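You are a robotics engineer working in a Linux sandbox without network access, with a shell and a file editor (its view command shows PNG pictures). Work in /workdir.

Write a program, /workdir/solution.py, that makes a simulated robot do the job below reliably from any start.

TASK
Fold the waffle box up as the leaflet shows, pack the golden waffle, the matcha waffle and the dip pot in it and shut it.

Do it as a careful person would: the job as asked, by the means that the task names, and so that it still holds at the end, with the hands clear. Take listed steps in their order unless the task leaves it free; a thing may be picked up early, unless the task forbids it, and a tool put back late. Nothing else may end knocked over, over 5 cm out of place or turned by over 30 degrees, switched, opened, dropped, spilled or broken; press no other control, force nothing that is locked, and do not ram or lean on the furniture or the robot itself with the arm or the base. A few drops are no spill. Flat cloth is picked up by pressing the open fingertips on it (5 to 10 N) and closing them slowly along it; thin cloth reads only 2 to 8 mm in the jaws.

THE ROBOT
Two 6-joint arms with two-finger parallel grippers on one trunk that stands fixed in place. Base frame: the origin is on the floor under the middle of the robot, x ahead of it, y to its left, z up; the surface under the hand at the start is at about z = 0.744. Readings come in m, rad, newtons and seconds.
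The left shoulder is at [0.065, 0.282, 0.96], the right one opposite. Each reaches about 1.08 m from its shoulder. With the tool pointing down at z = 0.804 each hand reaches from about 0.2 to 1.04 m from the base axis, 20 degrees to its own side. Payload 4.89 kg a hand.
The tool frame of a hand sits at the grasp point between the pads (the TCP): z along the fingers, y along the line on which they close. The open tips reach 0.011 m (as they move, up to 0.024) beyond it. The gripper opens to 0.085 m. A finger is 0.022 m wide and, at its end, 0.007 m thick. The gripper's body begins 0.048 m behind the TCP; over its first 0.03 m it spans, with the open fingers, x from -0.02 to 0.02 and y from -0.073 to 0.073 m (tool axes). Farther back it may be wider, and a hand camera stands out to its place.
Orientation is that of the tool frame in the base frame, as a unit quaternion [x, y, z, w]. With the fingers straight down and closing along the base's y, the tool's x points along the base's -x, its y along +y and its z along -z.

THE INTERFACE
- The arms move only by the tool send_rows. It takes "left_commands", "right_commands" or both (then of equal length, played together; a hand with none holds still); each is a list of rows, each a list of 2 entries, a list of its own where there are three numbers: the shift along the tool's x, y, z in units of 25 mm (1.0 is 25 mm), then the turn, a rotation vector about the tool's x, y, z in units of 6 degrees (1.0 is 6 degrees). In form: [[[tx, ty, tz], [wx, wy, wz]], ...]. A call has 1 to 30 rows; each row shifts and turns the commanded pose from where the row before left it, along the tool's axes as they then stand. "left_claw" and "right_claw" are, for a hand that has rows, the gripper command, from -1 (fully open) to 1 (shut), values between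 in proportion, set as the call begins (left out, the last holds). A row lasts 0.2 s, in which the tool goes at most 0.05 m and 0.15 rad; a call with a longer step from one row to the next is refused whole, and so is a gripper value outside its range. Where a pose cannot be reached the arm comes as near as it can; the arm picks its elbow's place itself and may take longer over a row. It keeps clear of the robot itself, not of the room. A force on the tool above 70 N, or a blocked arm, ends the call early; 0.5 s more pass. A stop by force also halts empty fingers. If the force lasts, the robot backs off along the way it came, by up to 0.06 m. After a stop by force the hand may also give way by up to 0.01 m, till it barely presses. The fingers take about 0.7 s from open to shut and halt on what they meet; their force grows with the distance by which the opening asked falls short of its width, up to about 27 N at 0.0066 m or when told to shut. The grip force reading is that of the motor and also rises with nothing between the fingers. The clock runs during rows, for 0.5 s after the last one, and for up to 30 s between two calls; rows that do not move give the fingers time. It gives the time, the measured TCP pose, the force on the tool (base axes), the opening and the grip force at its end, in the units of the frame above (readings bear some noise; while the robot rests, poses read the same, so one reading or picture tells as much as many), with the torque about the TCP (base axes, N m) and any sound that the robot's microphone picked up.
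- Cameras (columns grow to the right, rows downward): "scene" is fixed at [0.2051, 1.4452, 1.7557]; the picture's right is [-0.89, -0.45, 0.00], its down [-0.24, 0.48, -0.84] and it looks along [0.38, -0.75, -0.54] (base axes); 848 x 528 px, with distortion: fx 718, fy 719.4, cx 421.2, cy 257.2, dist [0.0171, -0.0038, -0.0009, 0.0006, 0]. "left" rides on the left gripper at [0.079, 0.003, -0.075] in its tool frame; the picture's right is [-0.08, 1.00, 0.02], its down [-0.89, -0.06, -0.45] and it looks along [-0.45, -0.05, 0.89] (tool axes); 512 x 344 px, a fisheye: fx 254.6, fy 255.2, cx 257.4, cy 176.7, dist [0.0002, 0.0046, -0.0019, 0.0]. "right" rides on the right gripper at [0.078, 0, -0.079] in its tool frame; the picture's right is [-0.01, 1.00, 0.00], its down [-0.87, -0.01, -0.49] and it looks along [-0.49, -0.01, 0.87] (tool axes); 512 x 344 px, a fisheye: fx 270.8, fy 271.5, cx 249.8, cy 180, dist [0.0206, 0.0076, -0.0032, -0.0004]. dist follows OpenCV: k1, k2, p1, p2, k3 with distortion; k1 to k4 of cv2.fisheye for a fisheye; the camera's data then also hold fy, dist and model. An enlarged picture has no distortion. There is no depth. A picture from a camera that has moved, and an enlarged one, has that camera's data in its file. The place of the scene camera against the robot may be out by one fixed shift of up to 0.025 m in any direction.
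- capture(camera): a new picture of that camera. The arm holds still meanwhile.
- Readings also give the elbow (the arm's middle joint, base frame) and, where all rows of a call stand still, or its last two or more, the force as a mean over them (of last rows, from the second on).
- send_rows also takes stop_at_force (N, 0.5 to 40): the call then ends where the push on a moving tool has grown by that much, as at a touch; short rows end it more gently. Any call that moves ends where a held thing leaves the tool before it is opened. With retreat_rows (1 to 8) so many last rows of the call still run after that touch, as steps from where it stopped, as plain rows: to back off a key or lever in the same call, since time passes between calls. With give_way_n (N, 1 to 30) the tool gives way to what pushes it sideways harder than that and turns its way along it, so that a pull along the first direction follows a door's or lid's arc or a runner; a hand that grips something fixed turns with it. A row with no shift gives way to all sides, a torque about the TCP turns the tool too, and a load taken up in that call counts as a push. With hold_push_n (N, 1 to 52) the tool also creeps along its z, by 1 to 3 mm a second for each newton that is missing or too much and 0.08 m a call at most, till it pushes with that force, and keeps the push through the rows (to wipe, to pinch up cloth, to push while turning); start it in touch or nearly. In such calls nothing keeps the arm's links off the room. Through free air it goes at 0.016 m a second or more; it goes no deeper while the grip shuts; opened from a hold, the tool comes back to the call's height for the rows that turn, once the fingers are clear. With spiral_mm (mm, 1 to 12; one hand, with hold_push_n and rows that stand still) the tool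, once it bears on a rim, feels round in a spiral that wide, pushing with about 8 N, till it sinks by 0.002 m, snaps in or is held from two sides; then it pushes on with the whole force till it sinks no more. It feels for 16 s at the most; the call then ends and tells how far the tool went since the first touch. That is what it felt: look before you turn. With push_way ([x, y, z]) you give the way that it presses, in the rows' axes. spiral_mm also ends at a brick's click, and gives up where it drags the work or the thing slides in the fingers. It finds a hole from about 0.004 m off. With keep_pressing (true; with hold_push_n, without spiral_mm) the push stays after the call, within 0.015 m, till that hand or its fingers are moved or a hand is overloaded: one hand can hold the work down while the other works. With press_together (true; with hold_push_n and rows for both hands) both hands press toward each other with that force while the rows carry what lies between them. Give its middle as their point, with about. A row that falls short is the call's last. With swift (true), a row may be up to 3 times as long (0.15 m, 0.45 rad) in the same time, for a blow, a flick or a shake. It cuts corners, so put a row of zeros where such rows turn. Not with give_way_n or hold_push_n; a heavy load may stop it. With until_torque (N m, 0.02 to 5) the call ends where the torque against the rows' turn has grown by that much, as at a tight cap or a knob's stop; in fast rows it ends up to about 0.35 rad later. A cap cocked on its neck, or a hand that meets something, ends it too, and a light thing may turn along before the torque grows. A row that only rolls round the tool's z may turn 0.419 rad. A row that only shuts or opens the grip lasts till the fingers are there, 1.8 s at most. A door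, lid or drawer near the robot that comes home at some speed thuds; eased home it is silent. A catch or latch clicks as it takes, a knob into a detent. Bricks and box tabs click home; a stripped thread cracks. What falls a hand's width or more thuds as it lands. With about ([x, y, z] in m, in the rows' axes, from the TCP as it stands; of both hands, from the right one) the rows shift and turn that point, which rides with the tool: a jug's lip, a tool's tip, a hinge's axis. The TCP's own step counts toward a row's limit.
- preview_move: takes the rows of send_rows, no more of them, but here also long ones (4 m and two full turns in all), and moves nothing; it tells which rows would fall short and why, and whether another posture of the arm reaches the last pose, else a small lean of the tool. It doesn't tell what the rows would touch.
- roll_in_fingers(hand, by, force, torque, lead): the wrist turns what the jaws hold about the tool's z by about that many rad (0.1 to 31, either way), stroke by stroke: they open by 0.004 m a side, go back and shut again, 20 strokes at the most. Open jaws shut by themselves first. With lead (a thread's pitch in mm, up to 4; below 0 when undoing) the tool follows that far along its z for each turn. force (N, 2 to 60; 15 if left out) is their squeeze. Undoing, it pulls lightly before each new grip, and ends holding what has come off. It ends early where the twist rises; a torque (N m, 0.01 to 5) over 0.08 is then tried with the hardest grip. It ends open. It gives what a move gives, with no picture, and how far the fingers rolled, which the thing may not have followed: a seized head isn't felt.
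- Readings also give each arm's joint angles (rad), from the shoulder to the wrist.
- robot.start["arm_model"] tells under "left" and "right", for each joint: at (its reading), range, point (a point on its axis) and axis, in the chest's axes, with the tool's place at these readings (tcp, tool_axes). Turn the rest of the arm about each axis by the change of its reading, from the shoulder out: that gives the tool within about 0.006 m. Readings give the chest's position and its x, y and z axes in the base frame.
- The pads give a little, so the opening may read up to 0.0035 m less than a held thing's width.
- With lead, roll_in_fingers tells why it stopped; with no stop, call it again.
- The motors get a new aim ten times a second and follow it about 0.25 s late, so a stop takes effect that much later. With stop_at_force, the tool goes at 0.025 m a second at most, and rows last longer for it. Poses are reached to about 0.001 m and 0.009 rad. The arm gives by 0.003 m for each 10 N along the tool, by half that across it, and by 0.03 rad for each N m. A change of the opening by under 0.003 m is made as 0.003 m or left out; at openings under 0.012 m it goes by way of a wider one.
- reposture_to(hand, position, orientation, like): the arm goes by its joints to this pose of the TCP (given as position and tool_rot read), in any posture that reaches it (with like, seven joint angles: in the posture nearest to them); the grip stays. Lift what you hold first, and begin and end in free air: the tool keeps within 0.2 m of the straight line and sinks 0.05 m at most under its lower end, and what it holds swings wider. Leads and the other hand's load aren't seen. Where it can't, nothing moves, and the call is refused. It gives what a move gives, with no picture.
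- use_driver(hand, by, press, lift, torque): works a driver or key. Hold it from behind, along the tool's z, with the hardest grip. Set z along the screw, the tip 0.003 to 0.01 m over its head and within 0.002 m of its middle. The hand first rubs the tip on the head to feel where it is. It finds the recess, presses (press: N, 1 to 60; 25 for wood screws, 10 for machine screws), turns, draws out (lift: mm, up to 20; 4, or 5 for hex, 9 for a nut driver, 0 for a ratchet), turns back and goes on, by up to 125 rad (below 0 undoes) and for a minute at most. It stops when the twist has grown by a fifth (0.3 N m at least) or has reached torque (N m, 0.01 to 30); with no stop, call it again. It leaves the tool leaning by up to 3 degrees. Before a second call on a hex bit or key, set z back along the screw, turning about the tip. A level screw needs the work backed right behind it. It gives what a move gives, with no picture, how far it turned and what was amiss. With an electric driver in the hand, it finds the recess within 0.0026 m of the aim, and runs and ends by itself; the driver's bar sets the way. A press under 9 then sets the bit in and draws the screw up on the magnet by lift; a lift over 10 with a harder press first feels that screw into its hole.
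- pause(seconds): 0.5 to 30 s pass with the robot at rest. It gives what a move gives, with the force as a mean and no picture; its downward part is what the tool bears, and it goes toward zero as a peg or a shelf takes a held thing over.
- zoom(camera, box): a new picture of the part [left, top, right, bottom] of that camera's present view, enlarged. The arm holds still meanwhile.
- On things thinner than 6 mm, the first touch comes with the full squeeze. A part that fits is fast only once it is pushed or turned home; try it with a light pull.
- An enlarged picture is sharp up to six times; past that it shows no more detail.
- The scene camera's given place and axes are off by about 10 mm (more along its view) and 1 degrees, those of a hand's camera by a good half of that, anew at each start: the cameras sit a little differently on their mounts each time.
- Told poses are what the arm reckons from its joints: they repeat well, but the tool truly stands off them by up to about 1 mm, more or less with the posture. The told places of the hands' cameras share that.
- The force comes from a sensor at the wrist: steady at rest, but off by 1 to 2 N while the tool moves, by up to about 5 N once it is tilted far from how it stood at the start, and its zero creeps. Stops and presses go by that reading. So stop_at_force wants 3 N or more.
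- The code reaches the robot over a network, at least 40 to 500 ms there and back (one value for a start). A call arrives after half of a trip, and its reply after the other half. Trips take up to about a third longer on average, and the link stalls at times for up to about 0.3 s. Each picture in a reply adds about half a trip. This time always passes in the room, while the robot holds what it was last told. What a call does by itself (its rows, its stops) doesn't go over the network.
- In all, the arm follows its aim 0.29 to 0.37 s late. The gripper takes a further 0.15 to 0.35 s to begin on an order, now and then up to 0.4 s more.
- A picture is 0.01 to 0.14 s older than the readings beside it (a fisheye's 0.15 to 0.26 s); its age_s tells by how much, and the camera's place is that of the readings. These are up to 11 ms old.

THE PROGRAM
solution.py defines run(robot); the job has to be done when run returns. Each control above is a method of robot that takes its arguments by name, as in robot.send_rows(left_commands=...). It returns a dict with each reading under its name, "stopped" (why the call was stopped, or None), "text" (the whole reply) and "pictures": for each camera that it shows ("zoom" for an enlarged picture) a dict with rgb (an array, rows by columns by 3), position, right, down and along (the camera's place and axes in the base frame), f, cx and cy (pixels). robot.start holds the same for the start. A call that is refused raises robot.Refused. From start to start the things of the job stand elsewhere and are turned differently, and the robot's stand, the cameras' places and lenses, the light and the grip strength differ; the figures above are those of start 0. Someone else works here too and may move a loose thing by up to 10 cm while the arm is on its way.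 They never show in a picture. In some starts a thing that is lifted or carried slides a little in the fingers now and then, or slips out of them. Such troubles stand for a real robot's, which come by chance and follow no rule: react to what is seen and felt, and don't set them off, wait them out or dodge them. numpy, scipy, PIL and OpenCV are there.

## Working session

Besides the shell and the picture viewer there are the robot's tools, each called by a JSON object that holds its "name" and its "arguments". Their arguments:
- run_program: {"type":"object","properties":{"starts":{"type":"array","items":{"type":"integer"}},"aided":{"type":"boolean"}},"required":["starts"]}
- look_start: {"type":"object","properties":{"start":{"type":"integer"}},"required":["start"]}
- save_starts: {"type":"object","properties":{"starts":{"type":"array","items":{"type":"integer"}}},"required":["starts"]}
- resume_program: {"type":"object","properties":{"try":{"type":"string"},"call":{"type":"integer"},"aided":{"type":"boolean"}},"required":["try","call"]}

Start 0 reads:
time_s: 0.0
left_position: [0.6194, 0.3057, 1.0762]
left_tool_rot: [0.0, 1.0, -0.001, 0.0]
left_ft_force: [0.0, 0.0, 0.0]
left_torque: [0.0, 0.0, 0.0]
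left_gripper_width: 0.0852
left_grasp_force: 0.0
left_joint angles: [-0.037, 0.161, 0.0, 1.569, 1.728, 1.569, -0.037]
left_elbow: [0.1281, 0.4151, 1.3799]
right_position: [0.6735, -0.3171, 1.0214]
right_tool_rot: [0.0, 1.0, 0.0, 0.001]
right_ft_force: [0.0, 0.0, 0.0]
right_torque: [0.0, 0.0, 0.0]
right_gripper_width: 0.0852
right_grasp_force: 0.1
right_joint angles: [-0.051, 0.307, 0.0, 1.525, 1.834, 1.571, -0.051]
right_elbow: [0.1891, -0.4199, 1.365]
chest position: [-0.0, -0.0, 0.96]
chest axes: [[1.0, -0.0001, 0.0], [0.0001, 1.0, 0.0], [0.0, 0.0, 1.0]]
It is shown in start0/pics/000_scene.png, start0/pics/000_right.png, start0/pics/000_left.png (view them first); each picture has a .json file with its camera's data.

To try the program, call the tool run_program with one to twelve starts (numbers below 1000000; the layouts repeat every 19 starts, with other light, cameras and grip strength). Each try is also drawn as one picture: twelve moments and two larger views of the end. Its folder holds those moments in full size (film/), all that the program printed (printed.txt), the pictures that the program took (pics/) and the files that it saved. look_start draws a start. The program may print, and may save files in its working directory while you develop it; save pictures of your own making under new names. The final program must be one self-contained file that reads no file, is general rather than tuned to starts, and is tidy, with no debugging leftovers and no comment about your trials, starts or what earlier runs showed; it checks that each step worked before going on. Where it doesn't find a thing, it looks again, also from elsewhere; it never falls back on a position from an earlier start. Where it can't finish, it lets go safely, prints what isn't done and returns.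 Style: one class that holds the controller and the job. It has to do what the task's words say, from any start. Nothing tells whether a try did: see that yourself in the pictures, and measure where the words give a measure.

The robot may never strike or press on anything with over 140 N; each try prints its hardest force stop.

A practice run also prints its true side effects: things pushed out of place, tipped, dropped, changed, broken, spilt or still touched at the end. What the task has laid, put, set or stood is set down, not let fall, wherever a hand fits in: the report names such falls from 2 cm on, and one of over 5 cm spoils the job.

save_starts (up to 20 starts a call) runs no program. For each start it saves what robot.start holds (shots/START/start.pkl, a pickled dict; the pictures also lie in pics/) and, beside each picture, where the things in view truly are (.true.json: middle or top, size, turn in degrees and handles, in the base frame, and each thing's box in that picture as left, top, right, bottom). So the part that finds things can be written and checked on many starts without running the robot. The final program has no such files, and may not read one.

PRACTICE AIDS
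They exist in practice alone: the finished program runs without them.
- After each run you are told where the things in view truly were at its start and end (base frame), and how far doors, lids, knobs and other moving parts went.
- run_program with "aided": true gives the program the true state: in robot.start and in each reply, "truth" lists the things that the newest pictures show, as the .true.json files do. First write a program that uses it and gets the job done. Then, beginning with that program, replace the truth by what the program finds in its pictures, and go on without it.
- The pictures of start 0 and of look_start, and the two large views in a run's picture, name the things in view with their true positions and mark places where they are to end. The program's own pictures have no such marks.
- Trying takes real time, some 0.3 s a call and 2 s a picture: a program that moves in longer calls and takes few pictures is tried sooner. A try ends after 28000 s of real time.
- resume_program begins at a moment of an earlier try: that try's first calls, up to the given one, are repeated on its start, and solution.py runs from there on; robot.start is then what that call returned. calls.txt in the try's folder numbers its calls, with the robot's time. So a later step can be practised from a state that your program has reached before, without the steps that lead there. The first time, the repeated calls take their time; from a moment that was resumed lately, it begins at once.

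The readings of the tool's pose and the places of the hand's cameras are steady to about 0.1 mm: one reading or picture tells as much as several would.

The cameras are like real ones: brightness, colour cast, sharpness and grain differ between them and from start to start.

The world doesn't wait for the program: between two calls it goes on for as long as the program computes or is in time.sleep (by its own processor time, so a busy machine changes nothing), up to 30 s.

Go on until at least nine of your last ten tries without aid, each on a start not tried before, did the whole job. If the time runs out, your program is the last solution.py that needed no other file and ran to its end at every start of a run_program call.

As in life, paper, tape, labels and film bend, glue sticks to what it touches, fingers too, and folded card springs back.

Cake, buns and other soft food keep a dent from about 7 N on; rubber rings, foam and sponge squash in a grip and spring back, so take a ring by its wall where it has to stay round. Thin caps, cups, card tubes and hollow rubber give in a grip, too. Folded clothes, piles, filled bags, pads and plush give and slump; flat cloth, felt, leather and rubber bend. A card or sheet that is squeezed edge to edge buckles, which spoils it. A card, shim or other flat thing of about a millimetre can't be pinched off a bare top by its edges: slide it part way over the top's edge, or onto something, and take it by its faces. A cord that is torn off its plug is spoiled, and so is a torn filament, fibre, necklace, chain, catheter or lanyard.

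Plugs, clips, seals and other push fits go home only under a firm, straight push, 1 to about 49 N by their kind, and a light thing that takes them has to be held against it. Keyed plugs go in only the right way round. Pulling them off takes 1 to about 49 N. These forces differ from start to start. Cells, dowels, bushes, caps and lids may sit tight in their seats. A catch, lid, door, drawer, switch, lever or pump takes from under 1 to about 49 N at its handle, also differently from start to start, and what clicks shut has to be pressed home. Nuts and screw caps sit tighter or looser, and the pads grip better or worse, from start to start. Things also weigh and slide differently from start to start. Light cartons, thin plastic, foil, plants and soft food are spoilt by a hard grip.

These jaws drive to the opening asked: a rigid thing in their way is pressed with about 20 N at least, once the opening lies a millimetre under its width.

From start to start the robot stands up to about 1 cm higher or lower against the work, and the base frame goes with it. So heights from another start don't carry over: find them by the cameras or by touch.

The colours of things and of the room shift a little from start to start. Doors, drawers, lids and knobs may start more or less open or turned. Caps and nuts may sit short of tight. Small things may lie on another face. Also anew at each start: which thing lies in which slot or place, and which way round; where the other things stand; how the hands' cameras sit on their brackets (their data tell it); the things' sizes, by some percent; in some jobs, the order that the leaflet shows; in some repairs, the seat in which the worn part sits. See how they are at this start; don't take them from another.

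```bash
cd /workdir; ls -laR . | head -50; for f in start0/pics/*.json; do echo $f; cat $f; echo; done; nproc; free -g; python3 -c "import cv2, scipy, numpy; print(cv2.__version__, scipy.__version__, numpy.__version__)"; python3 --version
```

```text
.:
total 16
drwxr-xr-x  4 agent agent 4096 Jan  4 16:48 .
drwxr-xr-x 22 root  root  4096 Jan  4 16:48 ..
drwxr-xr-x  2 agent agent 4096 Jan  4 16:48 pics
drwxr-xr-x  3 agent agent 4096 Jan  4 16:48 start0

./pics:
total 8
drwxr-xr-x 2 agent agent 4096 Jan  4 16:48 .
drwxr-xr-x 4 agent agent 4096 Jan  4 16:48 ..

./start0:
total 12
drwxr-xr-x 3 agent agent 4096 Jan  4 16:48 .
drwxr-xr-x 4 agent agent 4096 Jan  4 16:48 ..
drwxr-xr-x 2 agent agent 4096 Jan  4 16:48 pics

./start0/pics:
total 1200
drwxr-xr-x 2 agent agent   4096 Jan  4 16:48 .
drwxr-xr-x 3 agent agent   4096 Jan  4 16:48 ..
-rw-r--r-- 1 agent agent    272 Jan  1  1970 000_left.json
-rw-r--r-- 1 agent agent 295418 Jan  1  1970 000_left.png
-rw-r--r-- 1 agent agent    269 Jan  1  1970 000_right.json
-rw-r--r-- 1 agent agent 277238 Jan  1  1970 000_right.png
-rw-r--r-- 1 agent agent    278 Jan  1  1970 000_scene.json
-rw-r--r-- 1 agent agent 630714 Jan  1  1970 000_scene.png
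start0/pics/000_left.json
{"position": [0.5394, 0.3089, 1.151], "right": [0.0815, 0.9965, -0.0203], "down": [0.8897, -0.0635, 0.4523], "along": [0.4493, -0.0549, -0.8916], "f": 254.6, "cx": 257.4, "cy": 176.7, "fy": 255.2, "dist": [0.0002, 0.0046, -0.0019, 0.0], "model": "fisheye", "age_s": 0.231}
start0/pics/000_right.json
{"position": [0.5961, -0.3189, 1.1], "right": [0.01, 1.0, -0.004], "down": [0.8703, -0.0068, 0.4925], "along": [0.4924, -0.0084, -0.8703], "f": 270.8, "cx": 249.8, "cy": 180.0, "fy": 271.5, "dist": [0.0206, 0.0076, -0.0032, -0.0004], "model": "fisheye", "age_s": 0.169}
start0/pics/000_scene.json
{"position": [0.2051, 1.4452, 1.7557], "right": [-0.8931, -0.4499, 0.0], "down": [-0.2426, 0.4816, -0.8422], "along": [0.3789, -0.7521, -0.5392], "f": 718.0, "cx": 421.2, "cy": 257.2, "fy": 719.4, "dist": [0.0171, -0.0038, -0.0009, 0.0006, 0], "model": "radial", "age_s": 0.034}
2
               total        used        free      shared  buff/cache   available
Mem:               3           0           3           0           0           3
Swap:              0           0           0
4.12.0 1.16.1 2.3.5
Python 3.13.15
```

View /workdir/start0/pics/000_scene.png

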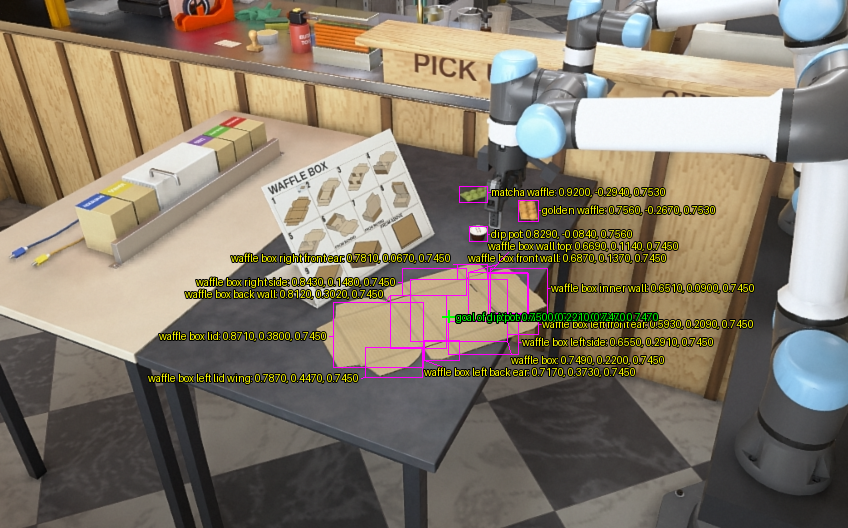

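View /workdir/start0/pics/000_right.png

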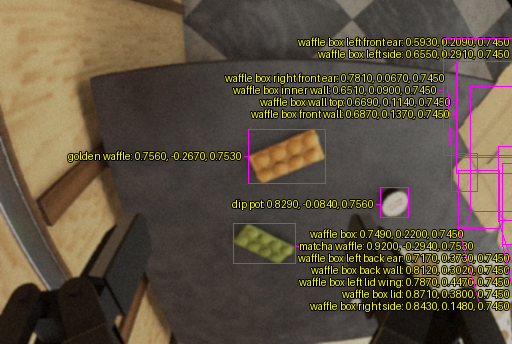

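View /workdir/start0/pics/000_left.png

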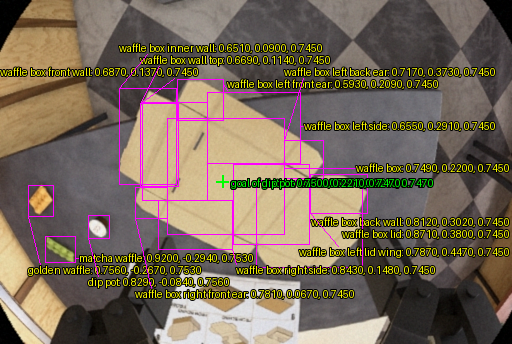

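{"name": "save_starts", "arguments": {"starts": [0,1,2,3,4,5,6,7,8,9,10,11,12,13,14,15,16,17,18]}}

```text
shots/0: start.pkl, pics/000_scene.true.json, pics/000_right.true.json, pics/000_left.true.json
shots/1: start.pkl, pics/000_scene.true.json, pics/000_right.true.json, pics/000_left.true.json
shots/2: start.pkl, pics/000_scene.true.json, pics/000_right.true.json, pics/000_left.true.json
shots/3: start.pkl, pics/000_scene.true.json, pics/000_right.true.json, pics/000_left.true.json
shots/4: start.pkl, pics/000_scene.true.json, pics/000_right.true.json, pics/000_left.true.json
shots/5: start.pkl, pics/000_scene.true.json, pics/000_right.true.json, pics/000_left.true.json
shots/6: start.pkl, pics/000_scene.true.json, pics/000_right.true.json, pics/000_left.true.json
shots/7: start.pkl, pics/000_scene.true.json, pics/000_right.true.json, pics/000_left.true.json
shots/8: start.pkl, pics/000_scene.true.json, pics/000_right.true.json, pics/000_left.true.json
shots/9: start.pkl, pics/000_scene.true.json, pics/000_right.true.json, pics/000_left.true.json
shots/10: start.pkl, pics/000_scene.true.json, pics/000_right.true.json, pics/000_left.true.json
shots/11: start.pkl, pics/000_scene.true.json, pics/000_right.true.json, pics/000_left.true.json
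shots/12: start.pkl, pics/000_scene.true.json, pics/000_right.true.json, pics/000_left.true.json
shots/13: start.pkl, pics/000_scene.true.json, pics/000_right.true.json, pics/000_left.true.json
shots/14: start.pkl, pics/000_scene.true.json, pics/000_right.true.json, pics/000_left.true.json
shots/15: start.pkl, pics/000_scene.true.json, pics/000_right.true.json, pics/000_left.true.json
shots/16: start.pkl, pics/000_scene.true.json, pics/000_right.true.json, pics/000_left.true.json
shots/17: start.pkl, pics/000_scene.true.json, pics/000_right.true.json, pics/000_left.true.json
shots/18: start.pkl, pics/000_scene.true.json, pics/000_right.true.json, pics/000_left.true.json
```

```bash
cd /workdir; cat > solution.py <<'EOF'
import numpy as np
def run(robot):
    s=robot.start
    print([k for k in s])
    print(s['text'])
    print(s['arm_model'])
    print(s.get('truth'))
    print([a for a in dir(robot) if not a.startswith('_')])
    r=robot.zoom(camera='scene', box=[250,120,450,310])
    print(r['text'])
    print({k:v for k,v in r['pictures']['zoom'].items() if k!='rgb'}, r['pictures']['zoom']['rgb'].shape)
    r=robot.zoom(camera='scene', box=[265,140,365,240])
    r=robot.zoom(camera='scene', box=[335,130,435,230])
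    r=robot.zoom(camera='scene', box=[280,210,380,310])
    r=robot.zoom(camera='scene', box=[340,180,440,280])
    r=robot.zoom(camera='scene', box=[310,240,570,400])
EOF
```

```text
(no output)
```

{"name": "run_program", "arguments": {"starts": [0], "aided": true}}

```text
start 0: the program ran to its end; ended at 2 s after 6 calls; force stops 0; side effects: none; picture: runs/002_start0/film.png
truly, at the start (base frame, m): waffle box middle [0.749, 0.22, 0.745], turned -37.0 degrees; golden waffle middle [0.756, -0.267, 0.753], turned 115.0 degrees; waffle box inside top [0.75, 0.221, 0.747], turned -37.0 degrees; matcha waffle middle [0.92, -0.294, 0.753], turned 57.0 degrees; dip pot middle [0.829, -0.084, 0.756], turned 126.0 degrees; waffle box left side middle [0.655, 0.291, 0.745], turned to -0.0 degrees (shut 90.0, open 0.0); waffle box left front ear middle [0.593, 0.209, 0.745], turned to -0.0 degrees (shut 90.0, open 0.0); waffle box left back ear middle [0.717, 0.373, 0.745], turned to 0.0 degrees (shut 90.0, open 0.0); waffle box front wall middle [0.687, 0.137, 0.745], turned to -0.0 degrees (shut 90.0, open 0.0); waffle box back wall middle [0.812, 0.302, 0.745], turned to -0.0 degrees (shut 90.0, open 0.0); waffle box wall top middle [0.669, 0.114, 0.745], turned to -0.0 degrees (shut 90.0, open 0.0); waffle box inner wall middle [0.651, 0.09, 0.745], turned to -0.0 degrees (shut 90.0, open 0.0); waffle box left lid wing middle [0.787, 0.447, 0.745], turned to 0.0 degrees (shut 90.0, open 0.0); waffle box lid middle [0.871, 0.38, 0.745], turned to 0.0 degrees (shut 90.0, open 0.0); waffle box right side middle [0.843, 0.148, 0.745], turned to -0.0 degrees (shut 90.0, open 0.0); waffle box right front ear middle [0.781, 0.067, 0.745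], turned to -0.0 degrees (shut 90.0, open 0.0)
truly, at the end (base frame, m): waffle box middle [0.749, 0.22, 0.745], turned -37.0 degrees; golden waffle middle [0.756, -0.267, 0.753], turned 115.0 degrees; waffle box inside top [0.75, 0.221, 0.747], turned -37.0 degrees; matcha waffle middle [0.92, -0.294, 0.753], turned 57.0 degrees; dip pot middle [0.829, -0.084, 0.756], turned 126.0 degrees; waffle box left side middle [0.655, 0.291, 0.745], turned to -0.0 degrees (shut 90.0, open 0.0); waffle box left front ear middle [0.593, 0.209, 0.745], turned to -0.0 degrees (shut 90.0, open 0.0); waffle box left back ear middle [0.717, 0.373, 0.745], turned to 0.0 degrees (shut 90.0, open 0.0); waffle box front wall middle [0.687, 0.137, 0.745], turned to -0.0 degrees (shut 90.0, open 0.0); waffle box back wall middle [0.812, 0.302, 0.745], turned to -0.0 degrees (shut 90.0, open 0.0); waffle box wall top middle [0.669, 0.114, 0.745], turned to -0.0 degrees (shut 90.0, open 0.0); waffle box inner wall middle [0.651, 0.09, 0.745], turned to -0.0 degrees (shut 90.0, open 0.0); waffle box left lid wing middle [0.787, 0.447, 0.745], turned to 0.0 degrees (shut 90.0, open 0.0); waffle box lid middle [0.871, 0.38, 0.745], turned to 0.0 degrees (shut 90.0, open 0.0); waffle box right side middle [0.843, 0.148, 0.745], turned to -0.0 degrees (shut 90.0, open 0.0); waffle box right front ear middle [0.781, 0.067, 0.745], turned to -0.0 degrees (shut 90.0, open 0.0)
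truly, parts that move: waffle box left side turns from 90 (shut) to 0 (open) degrees: -0 at the start, -0 to -0 on the way, -0 at the end; waffle box left front ear turns from 90 (shut) to 0 (open) degrees: -0 at the start, -0 to -0 on the way, -0 at the end; waffle box left back ear turns from 90 (shut) to 0 (open) degrees: 0 at the start, 0 to 0 on the way, 0 at the end; waffle box front wall turns from 90 (shut) to 0 (open) degrees: -0 at the start, -0 to -0 on the way, -0 at the end; waffle box back wall turns from 90 (shut) to 0 (open) degrees: -0 at the start, -0 to -0 on the way, -0 at the end; waffle box wall top turns from 90 (shut) to 0 (open) degrees: -0 at the start, -0 to -0 on the way, -0 at the end; waffle box inner wall turns from 90 (shut) to 0 (open) degrees: -0 at the start, -0 to -0 on the way, -0 at the end; waffle box left lid wing turns from 90 (shut) to 0 (open) degrees: 0 at the start, 0 to 0 on the way, 0 at the end
'name': 'waffle box left side', 'centre': [0.655, 0.291, 0.745], 'moves': 'turns', 'axis': [0.6, 0.8, 0.0], 'pivot': [0.676, 0.275, 0.745], 'now': -0.0, 'shut_open': [90.0, 0.0]}, {'name': 'waffle box left front ear', 'centre': [0.593, 0.209, 0.745], 'handles': [[0.588, 0.185, 0.745]], 'moves': 'turns', 'axis': [-0.8, 0.6, 0.0], 'pivot': [0.61, 0.233, 0.745], 'now': -0.0, 'shut_open': [90.0, 0.0]}, {'name': 'waffle box left back ear', 'centre': [0.717, 0.373, 0.745], 'handles': [[0.739, 0.384, 0.745]], 'moves': 'turns', 'axis': [0.8, -0.6, 0.0], 'pivot': [0.699, 0.35, 0.745], 'now': 0.0, 'shut_open': [90.0, 0.0]}, {'name': 'waffle box front wall', 'centre': [0.687, 0.137, 0.745], 'moves': 'turns', 'axis': [-0.8, 0.6, 0.0], 'pivot': [0.703, 0.159, 0.745], 'now': -0.0, 'shut_open': [90.0, 0.0]}, {'name': 'waffle box back wall', 'centre':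 [0.812, 0.302, 0.745], 'moves': 'turns', 'axis': [0.8, -0.6, 0.0], 'pivot': [0.796, 0.281, 0.745], 'now': -0.0, 'shut_open': [90.0, 0.0]}, {'name': 'waffle box wall top', 'centre': [0.669, 0.114, 0.745], 'moves': 'turns', 'axis': [-0.8, 0.6, 0.0], 'pivot': [0.671, 0.116, 0.745], 'now': -0.0, 'shut_open': [90.0, 0.0]}, {'name': 'waffle box inner wall', 'centre': [0.651, 0.09, 0.745], 'handles': [[0.64, 0.076, 0.745]], 'moves': 'turns', 'axis': [-0.8, 0.6, 0.0], 'pivot': [0.667, 0.111, 0.745], 'now': -0.0, 'shut_open': [90.0, 0.0]}, {'name': 'waffle box left lid wing', 'centre': [0.787, 0.447, 0.745], 'handles': [[0.782, 0.468, 0.745]], 'moves': 'turns', 'axis': [0.6, 0.8, 0.0], 'pivot': [0.802, 0.433, 0.745], 'now': 0.0, 'shut_open': [90.0, 0.0]}, {'name': 'waffle box lid', 'centre': [0.871, 0.38, 0.745], 'moves': 'turns', 'axis': [0.8, -0.6, 0.0], 'pivot': [0.828, 0.323, 0.745], 'now': 0.0, 'shut_open': [90.0, 0.0]}, {'name': 'waffle box right side', 'centre': [0.843, 0.148, 0.745], 'moves': 'turns', 'axis': [-0.6, -0.8, 0.0], 'pivot': [0.822, 0.164, 0.745], 'now': -0.0, 'shut_open': [90.0, 0.0]}, {'name': 'waffle box right front ear', 'centre': [0.781, 0.067, 0.745], 'handles': [[0.764, 0.051, 0.745]], 'moves': 'turns', 'axis': [-0.8, 0.6, 0.0], 'pivot': [0.8, 0.09, 0.745], 'now': -0.0, 'shut_open': [90.0, 0.0]}]
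['Refused', 'start']
2.78 times; it has an f, cx and cy of its own
{'position': array([0.2051, 1.4452, 1.7557]), 'right': array([-0.8931, -0.4499,  0.    ]), 'down': array([-0.2426,  0.4816, -0.8422]), 'along': array([ 0.3789, -0.7521, -0.5392]), 'f': 1995.9, 'cx': 621.7, 'cy': 380.2, 'age_s': 0.017} (527, 848, 3)
```

```bash
cd /workdir; ls -R runs; cat runs/002_start0/printed.txt | head -c 7000; cat runs/002_start0/calls.txt; cat shots/0/pics/000_scene.true.json
```

```text
runs:
002_start0

runs/002_start0:
calls.txt
film
film.png
pics
printed.txt
solution.py

runs/002_start0/film:
00_0s.png
01_0s.png
02_0s.png
03_0s.png
04_0s.png
05_0s.png
06_2s.png
07_2s.png
08_2s.png
09_2s.png
10_2s.png
11_2s.png

runs/002_start0/pics:
000_left.json
000_left.png
000_right.json
000_right.png
000_scene.json
000_scene.png
001_zoom.json
001_zoom.png
002_zoom.json
002_zoom.png
003_zoom.json
003_zoom.png
004_zoom.json
004_zoom.png
005_zoom.json
005_zoom.png
006_zoom.json
006_zoom.png
['stopped', 'text', 'time_s', 'left_position', 'left_tool_rot', 'left_ft_force', 'left_torque', 'left_gripper_width', 'left_grasp_force', 'left_joint angles', 'left_elbow', 'right_position', 'right_tool_rot', 'right_ft_force', 'right_torque', 'right_gripper_width', 'right_grasp_force', 'right_joint angles', 'right_elbow', 'chest position', 'chest axes', 'truth', 'pictures', 'arm_model']
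time_s: 0.0
left_position: [0.6194, 0.3057, 1.0762]
left_tool_rot: [0.0, 1.0, -0.001, 0.0]
left_ft_force: [0.0, 0.0, 0.0]
left_torque: [0.0, 0.0, 0.0]
left_gripper_width: 0.0852
left_grasp_force: 0.0
left_joint angles: [-0.037, 0.161, 0.0, 1.569, 1.728, 1.569, -0.037]
left_elbow: [0.1281, 0.4151, 1.3799]
right_position: [0.6735, -0.3171, 1.0214]
right_tool_rot: [0.0, 1.0, 0.0, 0.001]
right_ft_force: [0.0, 0.0, 0.0]
right_torque: [0.0, 0.0, 0.0]
right_gripper_width: 0.0852
right_grasp_force: 0.1
right_joint angles: [-0.051, 0.307, 0.0, 1.525, 1.834, 1.571, -0.051]
right_elbow: [0.1891, -0.4199, 1.365]
chest position: [-0.0, -0.0, 0.96]
chest axes: [[1.0, -0.0001, 0.0], [0.0001, 1.0, 0.0], [0.0, 0.0, 1.0]]
{'left': {'at': [-0.03648, 0.1597, 0.0, 1.56835, 1.72788, 1.56853, -0.03595], 'range': [[-2.96706, 2.96706], [-1.65806, 1.95477], [0.0, 0.0], [0.03491, 2.86234], [-1.15192, 4.76475], [-2.96706, 2.96706], [-3.05433, 3.05433]], 'point': [[0.06, 0.42, 0.0], [0.065, 0.2821, 0.0], [0.065, 0.2821, 0.0], [0.1278, 0.4155, 0.4196], [0.5147, 0.4296, 0.3582], [0.5194, 0.3027, 0.3582], [0.6193, 0.3061, 0.2582]], 'axis': [[0.0, 0.0, -1.0], [-0.0365, 0.9993, 0.0], [0.0, 0.0, 0.0], [-0.0365, 0.9993, 0.0], [0.0365, -0.9993, 0.0], [0.9993, 0.0365, -0.0002], [0.0001, 0.0022, 1.0]], 'slides': [False, False, False, False, False, False, False], 'tcp': [0.6193, 0.3058, 0.1161], 'tool_axes': [[-1.0, -0.0006, 0.0001], [-0.0006, 1.0, -0.0022], [-0.0001, -0.0022, -1.0]]}, 'right': {'at': [-0.05079, 0.30788, 0.0, 1.52524, 1.83452, 1.57062, -0.05027], 'range': [[-2.96706, 2.96706], [-1.65806, 1.95477], [0.0, 0.0], [0.03491, 2.86234], [-1.15192, 4.76475], [-2.96706, 2.96706], [-3.05433, 3.05433]], 'point': [[0.06, -0.42, 0.0], [0.067, -0.2822, 0.0], [0.067, -0.2822, 0.0], [0.189, -0.4195, 0.405], [0.5671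, -0.4388, 0.3034], [0.5735, -0.3119, 0.3034], [0.6735, -0.317, 0.2035]], 'axis': [[0.0, 0.0, 1.0], [0.0507, 0.9987, 0.0], [0.0, 0.0, 0.0], [0.0507, 0.9987, 0.0], [-0.0507, -0.9987, 0.0], [-0.9987, 0.0507, -0.0014], [0.0014, 0.0001, -1.0]], 'slides': [False, False, False, False, False, False, False], 'tcp': [0.6737, -0.317, 0.0615], 'tool_axes': [[-1.0, 0.0005, -0.0014], [0.0005, 1.0, 0.0001], [0.0014, 0.0001, -1.0]]}}
[{'name': 'waffle box', 'centre': [0.749, 0.22, 0.745], 'size': [0.183, 0.153, 0.003], 'yaw': -37.0, 'tilt': 0, 'foot_top_z': [0.744, 0.747]}, {'name': 'golden waffle', 'centre': [0.756, -0.267, 0.753], 'size': [0.1, 0.047, 0.019], 'yaw': 115.0, 'tilt': 0, 'foot_top_z': [0.744, 0.762]}, {'name': 'waffle box inside', 'top': [0.75, 0.221, 0.747], 'size': [0.156, 0.116], 'yaw': -37.0}, {'name': 'matcha waffle', 'centre': [0.92, -0.294, 0.753], 'size': [0.1, 0.047, 0.019], 'yaw': 57.0, 'tilt': 0, 'foot_top_z': [0.744, 0.762]}, {'name': 'dip pot', 'centre': [0.829, -0.084, 0.756], 'size': [0.046, 0.046, 0.024], 'yaw': 126.0, 'tilt': 0, 'foot_top_z': [0.744, 0.768]}, {'name': 'waffle box left side', 'centre': [0.655, 0.291, 0.745], 'moves': 'turns', 'axis': [0.6, 0.8, 0.0], 'pivot': [0.676, 0.275, 0.745], 'now': -0.0, 'shut_open': [90.0, 0.0]}, {'name': 'waffle box left front ear', 'centre': [0.593, 0.209, 0.745], 'handles': [[0.588, 0.185, 0.745]], 'moves': 'turns', 'axis': [-0.8, 0.6, 0.0], 'pivot': [0.61, 0.233, 0.745], 'now': -0.0, 'shut_open': [90.0, 0.0]}, {'name': 'waffle box left back ear', 'centre': [0.717, 0.373, 0.745], 'handles': [[0.739, 0.384, 0.745]], 'moves': 'turns', 'axis': [0.8, -0.6, 0.0], 'pivot': [0.699, 0.35, 0.745], 'now': 0.0, 'shut_open': [90.0, 0.0]}, {'name': 'waffle box front wall', 'centre': [0.687, 0.137, 0.745], 'moves': 'turns',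 'axis': [-0.8, 0.6, 0.0], 'pivot': [0.703, 0.159, 0.745], 'now': -0.0, 'shut_open': [90.0, 0.0]}, {'name': 'waffle box back wall', 'centre': [0.812, 0.302, 0.745], 'moves': 'turns', 'axis': [0.8, -0.6, 0.0], 'pivot': [0.796, 0.281, 0.745], 'now': -0.0, 'shut_open': [90.0, 0.0]}, {'name': 'waffle box wall top', 'centre': [0.669, 0.114, 0.745], 'moves': 'turns', 'axis': [-0.8, 0.6, 0.0], 'pivot': [0.671, 0.116, 0.745], 'now': -0.0, 'shut_open': [90.0, 0.0]}, {'name': 'waffle box inner wall', 'centre': [0.651, 0.09, 0.745], 'handles': [[0.64, 0.076, 0.745]], 'moves': 'turns', 'axis': [-0.8, 0.6, 0.0], 'pivot': [0.667, 0.111, 0.745], 'now': -0.0, 'shut_open': [90.0, 0.0]}, {'name': 'waffle box left lid wing', 'centre': [0.787, 0.447, 0.745], 'handles': [[0.782, 0.468, 0.745]], 'moves': 'turns', 'axis': [0.6, 0.8, 0.0], 'pivot': [0.802, 0.433, 0.745], 'now': 0.0, 'shut_open': [90.0, 0.0]}, {'name': 'waffle box lid', 'centre': [0.871, 0.38, 0.745], 'moves': 'turns', 'axis': [0.8, -0.6, 0.0], 'pivot': [0.828, 0.323, 0.745], 'now': 0.0, 'shut_open': [90.0, 0.0]}, {'name': 'waffle box right side', 'centre': [0.843, 0.148, 0.745], 'moves': 'turns', 'axis': [-0.6, -0.8, 0.0], 'pivot': [0.822, 0.164, 0.745], 'now': -0.0, 'shut_open': [90.0, 0.0]}, {'name': 'waffle box right front ear', 'centre': [0.781, 0.067, 0.745], 'handles': [[0.764, 0.051, 0.745]], 'moves': 'turns', 'axis': [-0.8, 0.6, 0.0], 'pivot': [0.8, 0.09, 0.745], 'now': -0.0, 'shut_open': [90.0, 0.0]}]
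['Refused', 'start']
2.78 times; it has an f, cx and cy of its own
{'position': array([0.2051, 1.4452, 1.7557]), 'right': array([-0.8931, -0.4499,  0.    ]), 'down': array([-0.2426,  0.4816, -0.8422]), 'along': array([ 0.3789, -0.7521, -0.5392]), 'f': 1995.9, 'cx': 621.7, 'cy': 380.2, 'age_s': 0.017} (527, 848, 3)
1 0.1 s zoom
2 0.4 s zoom
3 0.6 s zoom
4 0.9 s zoom
5 1.1 s zoom
6 1.4 s zoom
{"time_s": 0.0, "things": [{"name": "waffle box", "centre": [0.749, 0.22, 0.745], "size": [0.183, 0.153, 0.003], "yaw": -37.0, "tilt": 0, "foot_top_z": [0.744, 0.747], "box": [410, 279, 507, 341]}, {"name": "golden waffle", "centre": [0.756, -0.267, 0.753], "size": [0.1, 0.047, 0.019], "yaw": 115.0, "tilt": 0, "foot_top_z": [0.744, 0.762], "box": [518, 200, 538, 221]}, {"name": "waffle box inside", "top": [0.75, 0.221, 0.747], "size": [0.156, 0.116], "yaw": -37.0}, {"name": "matcha waffle", "centre": [0.92, -0.294, 0.753], "size": [0.1, 0.047, 0.019], "yaw": 57.0, "tilt": 0, "foot_top_z": [0.744, 0.762], "box": [459, 186, 487, 202]}, {"name": "dip pot", "centre": [0.829, -0.084, 0.756], "size": [0.046, 0.046, 0.024], "yaw": 126.0, "tilt": 0, "foot_top_z": [0.744, 0.768], "box": [469, 226, 487, 241]}, {"name": "waffle box left side", "centre": [0.655, 0.291, 0.745], "moves": "turns", "axis": [0.6, 0.8, 0.0], "pivot": [0.676, 0.275, 0.745], "now": -0.0, "shut_open": [90.0, 0.0], "box": [448, 321, 518, 354]}, {"name": "waffle box left front ear", "centre": [0.593, 0.209, 0.745], "handles": [[0.588, 0.185, 0.745]], "moves": "turns", "axis": [-0.8, 0.6, 0.0], "pivot": [0.61, 0.233, 0.745], "now": -0.0, "shut_open": [90.0, 0.0], "box": [507, 314, 538, 334]}, {"name": "waffle box left back ear", "centre": [0.717, 0.373, 0.745], "handles": [[0.739, 0.384, 0.745]], "moves": "turns", "axis": [0.8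, -0.6, 0.0], "pivot": [0.699, 0.35, 0.745], "now": 0.0, "shut_open": [90.0, 0.0], "box": [424, 340, 459, 360]}, {"name": "waffle box front wall", "centre": [0.687, 0.137, 0.745], "moves": "turns", "axis": [-0.8, 0.6, 0.0], "pivot": [0.703, 0.159, 0.745], "now": -0.0, "shut_open": [90.0, 0.0], "box": [468, 272, 527, 321]}, {"name": "waffle box back wall", "centre": [0.812, 0.302, 0.745], "moves": "turns", "axis": [0.8, -0.6, 0.0], "pivot": [0.796, 0.281, 0.745], "now": -0.0, "shut_open": [90.0, 0.0], "box": [390, 295, 446, 348]}, {"name": "waffle box wall top", "centre": [0.669, 0.114, 0.745], "moves": "turns", "axis": [-0.8, 0.6, 0.0], "pivot": [0.671, 0.116, 0.745], "now": -0.0, "shut_open": [90.0, 0.0], "box": [488, 273, 528, 314]}, {"name": "waffle box inner wall", "centre": [0.651, 0.09, 0.745], "handles": [[0.64, 0.076, 0.745]], "moves": "turns", "axis": [-0.8, 0.6, 0.0], "pivot": [0.667, 0.111, 0.745], "now": -0.0, "shut_open": [90.0, 0.0], "box": [490, 268, 547, 313]}, {"name": "waffle box left lid wing", "centre": [0.787, 0.447, 0.745], "handles": [[0.782, 0.468, 0.745]], "moves": "turns", "axis": [0.6, 0.8, 0.0], "pivot": [0.802, 0.433, 0.745], "now": 0.0, "shut_open": [90.0, 0.0], "box": [365, 347, 422, 377]}, {"name": "waffle box lid", "centre": [0.871, 0.38, 0.745], "moves": "turns", "axis": [0.8, -0.6, 0.0], "pivot": [0.828, 0.323, 0.745], "now": 0.0, "shut_open": [90.0, 0.0], "box": [333, 302, 423, 367]}, {"name": "waffle box right side", "centre": [0.843, 0.148, 0.745], "moves": "turns", "axis": [-0.6, -0.8, 0.0], "pivot": [0.822, 0.164, 0.745], "now": -0.0, "shut_open": [90.0, 0.0], "box": [402, 268, 466, 295]}, {"name": "waffle box right front ear", "centre": [0.781, 0.067, 0.745], "handles": [[0.764, 0.051, 0.745]], "moves": "turns", "axis": [-0.8, 0.6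, 0.0], "pivot": [0.8, 0.09, 0.745], "now": -0.0, "shut_open": [90.0, 0.0], "box": [457, 264, 487, 279]}]}
```

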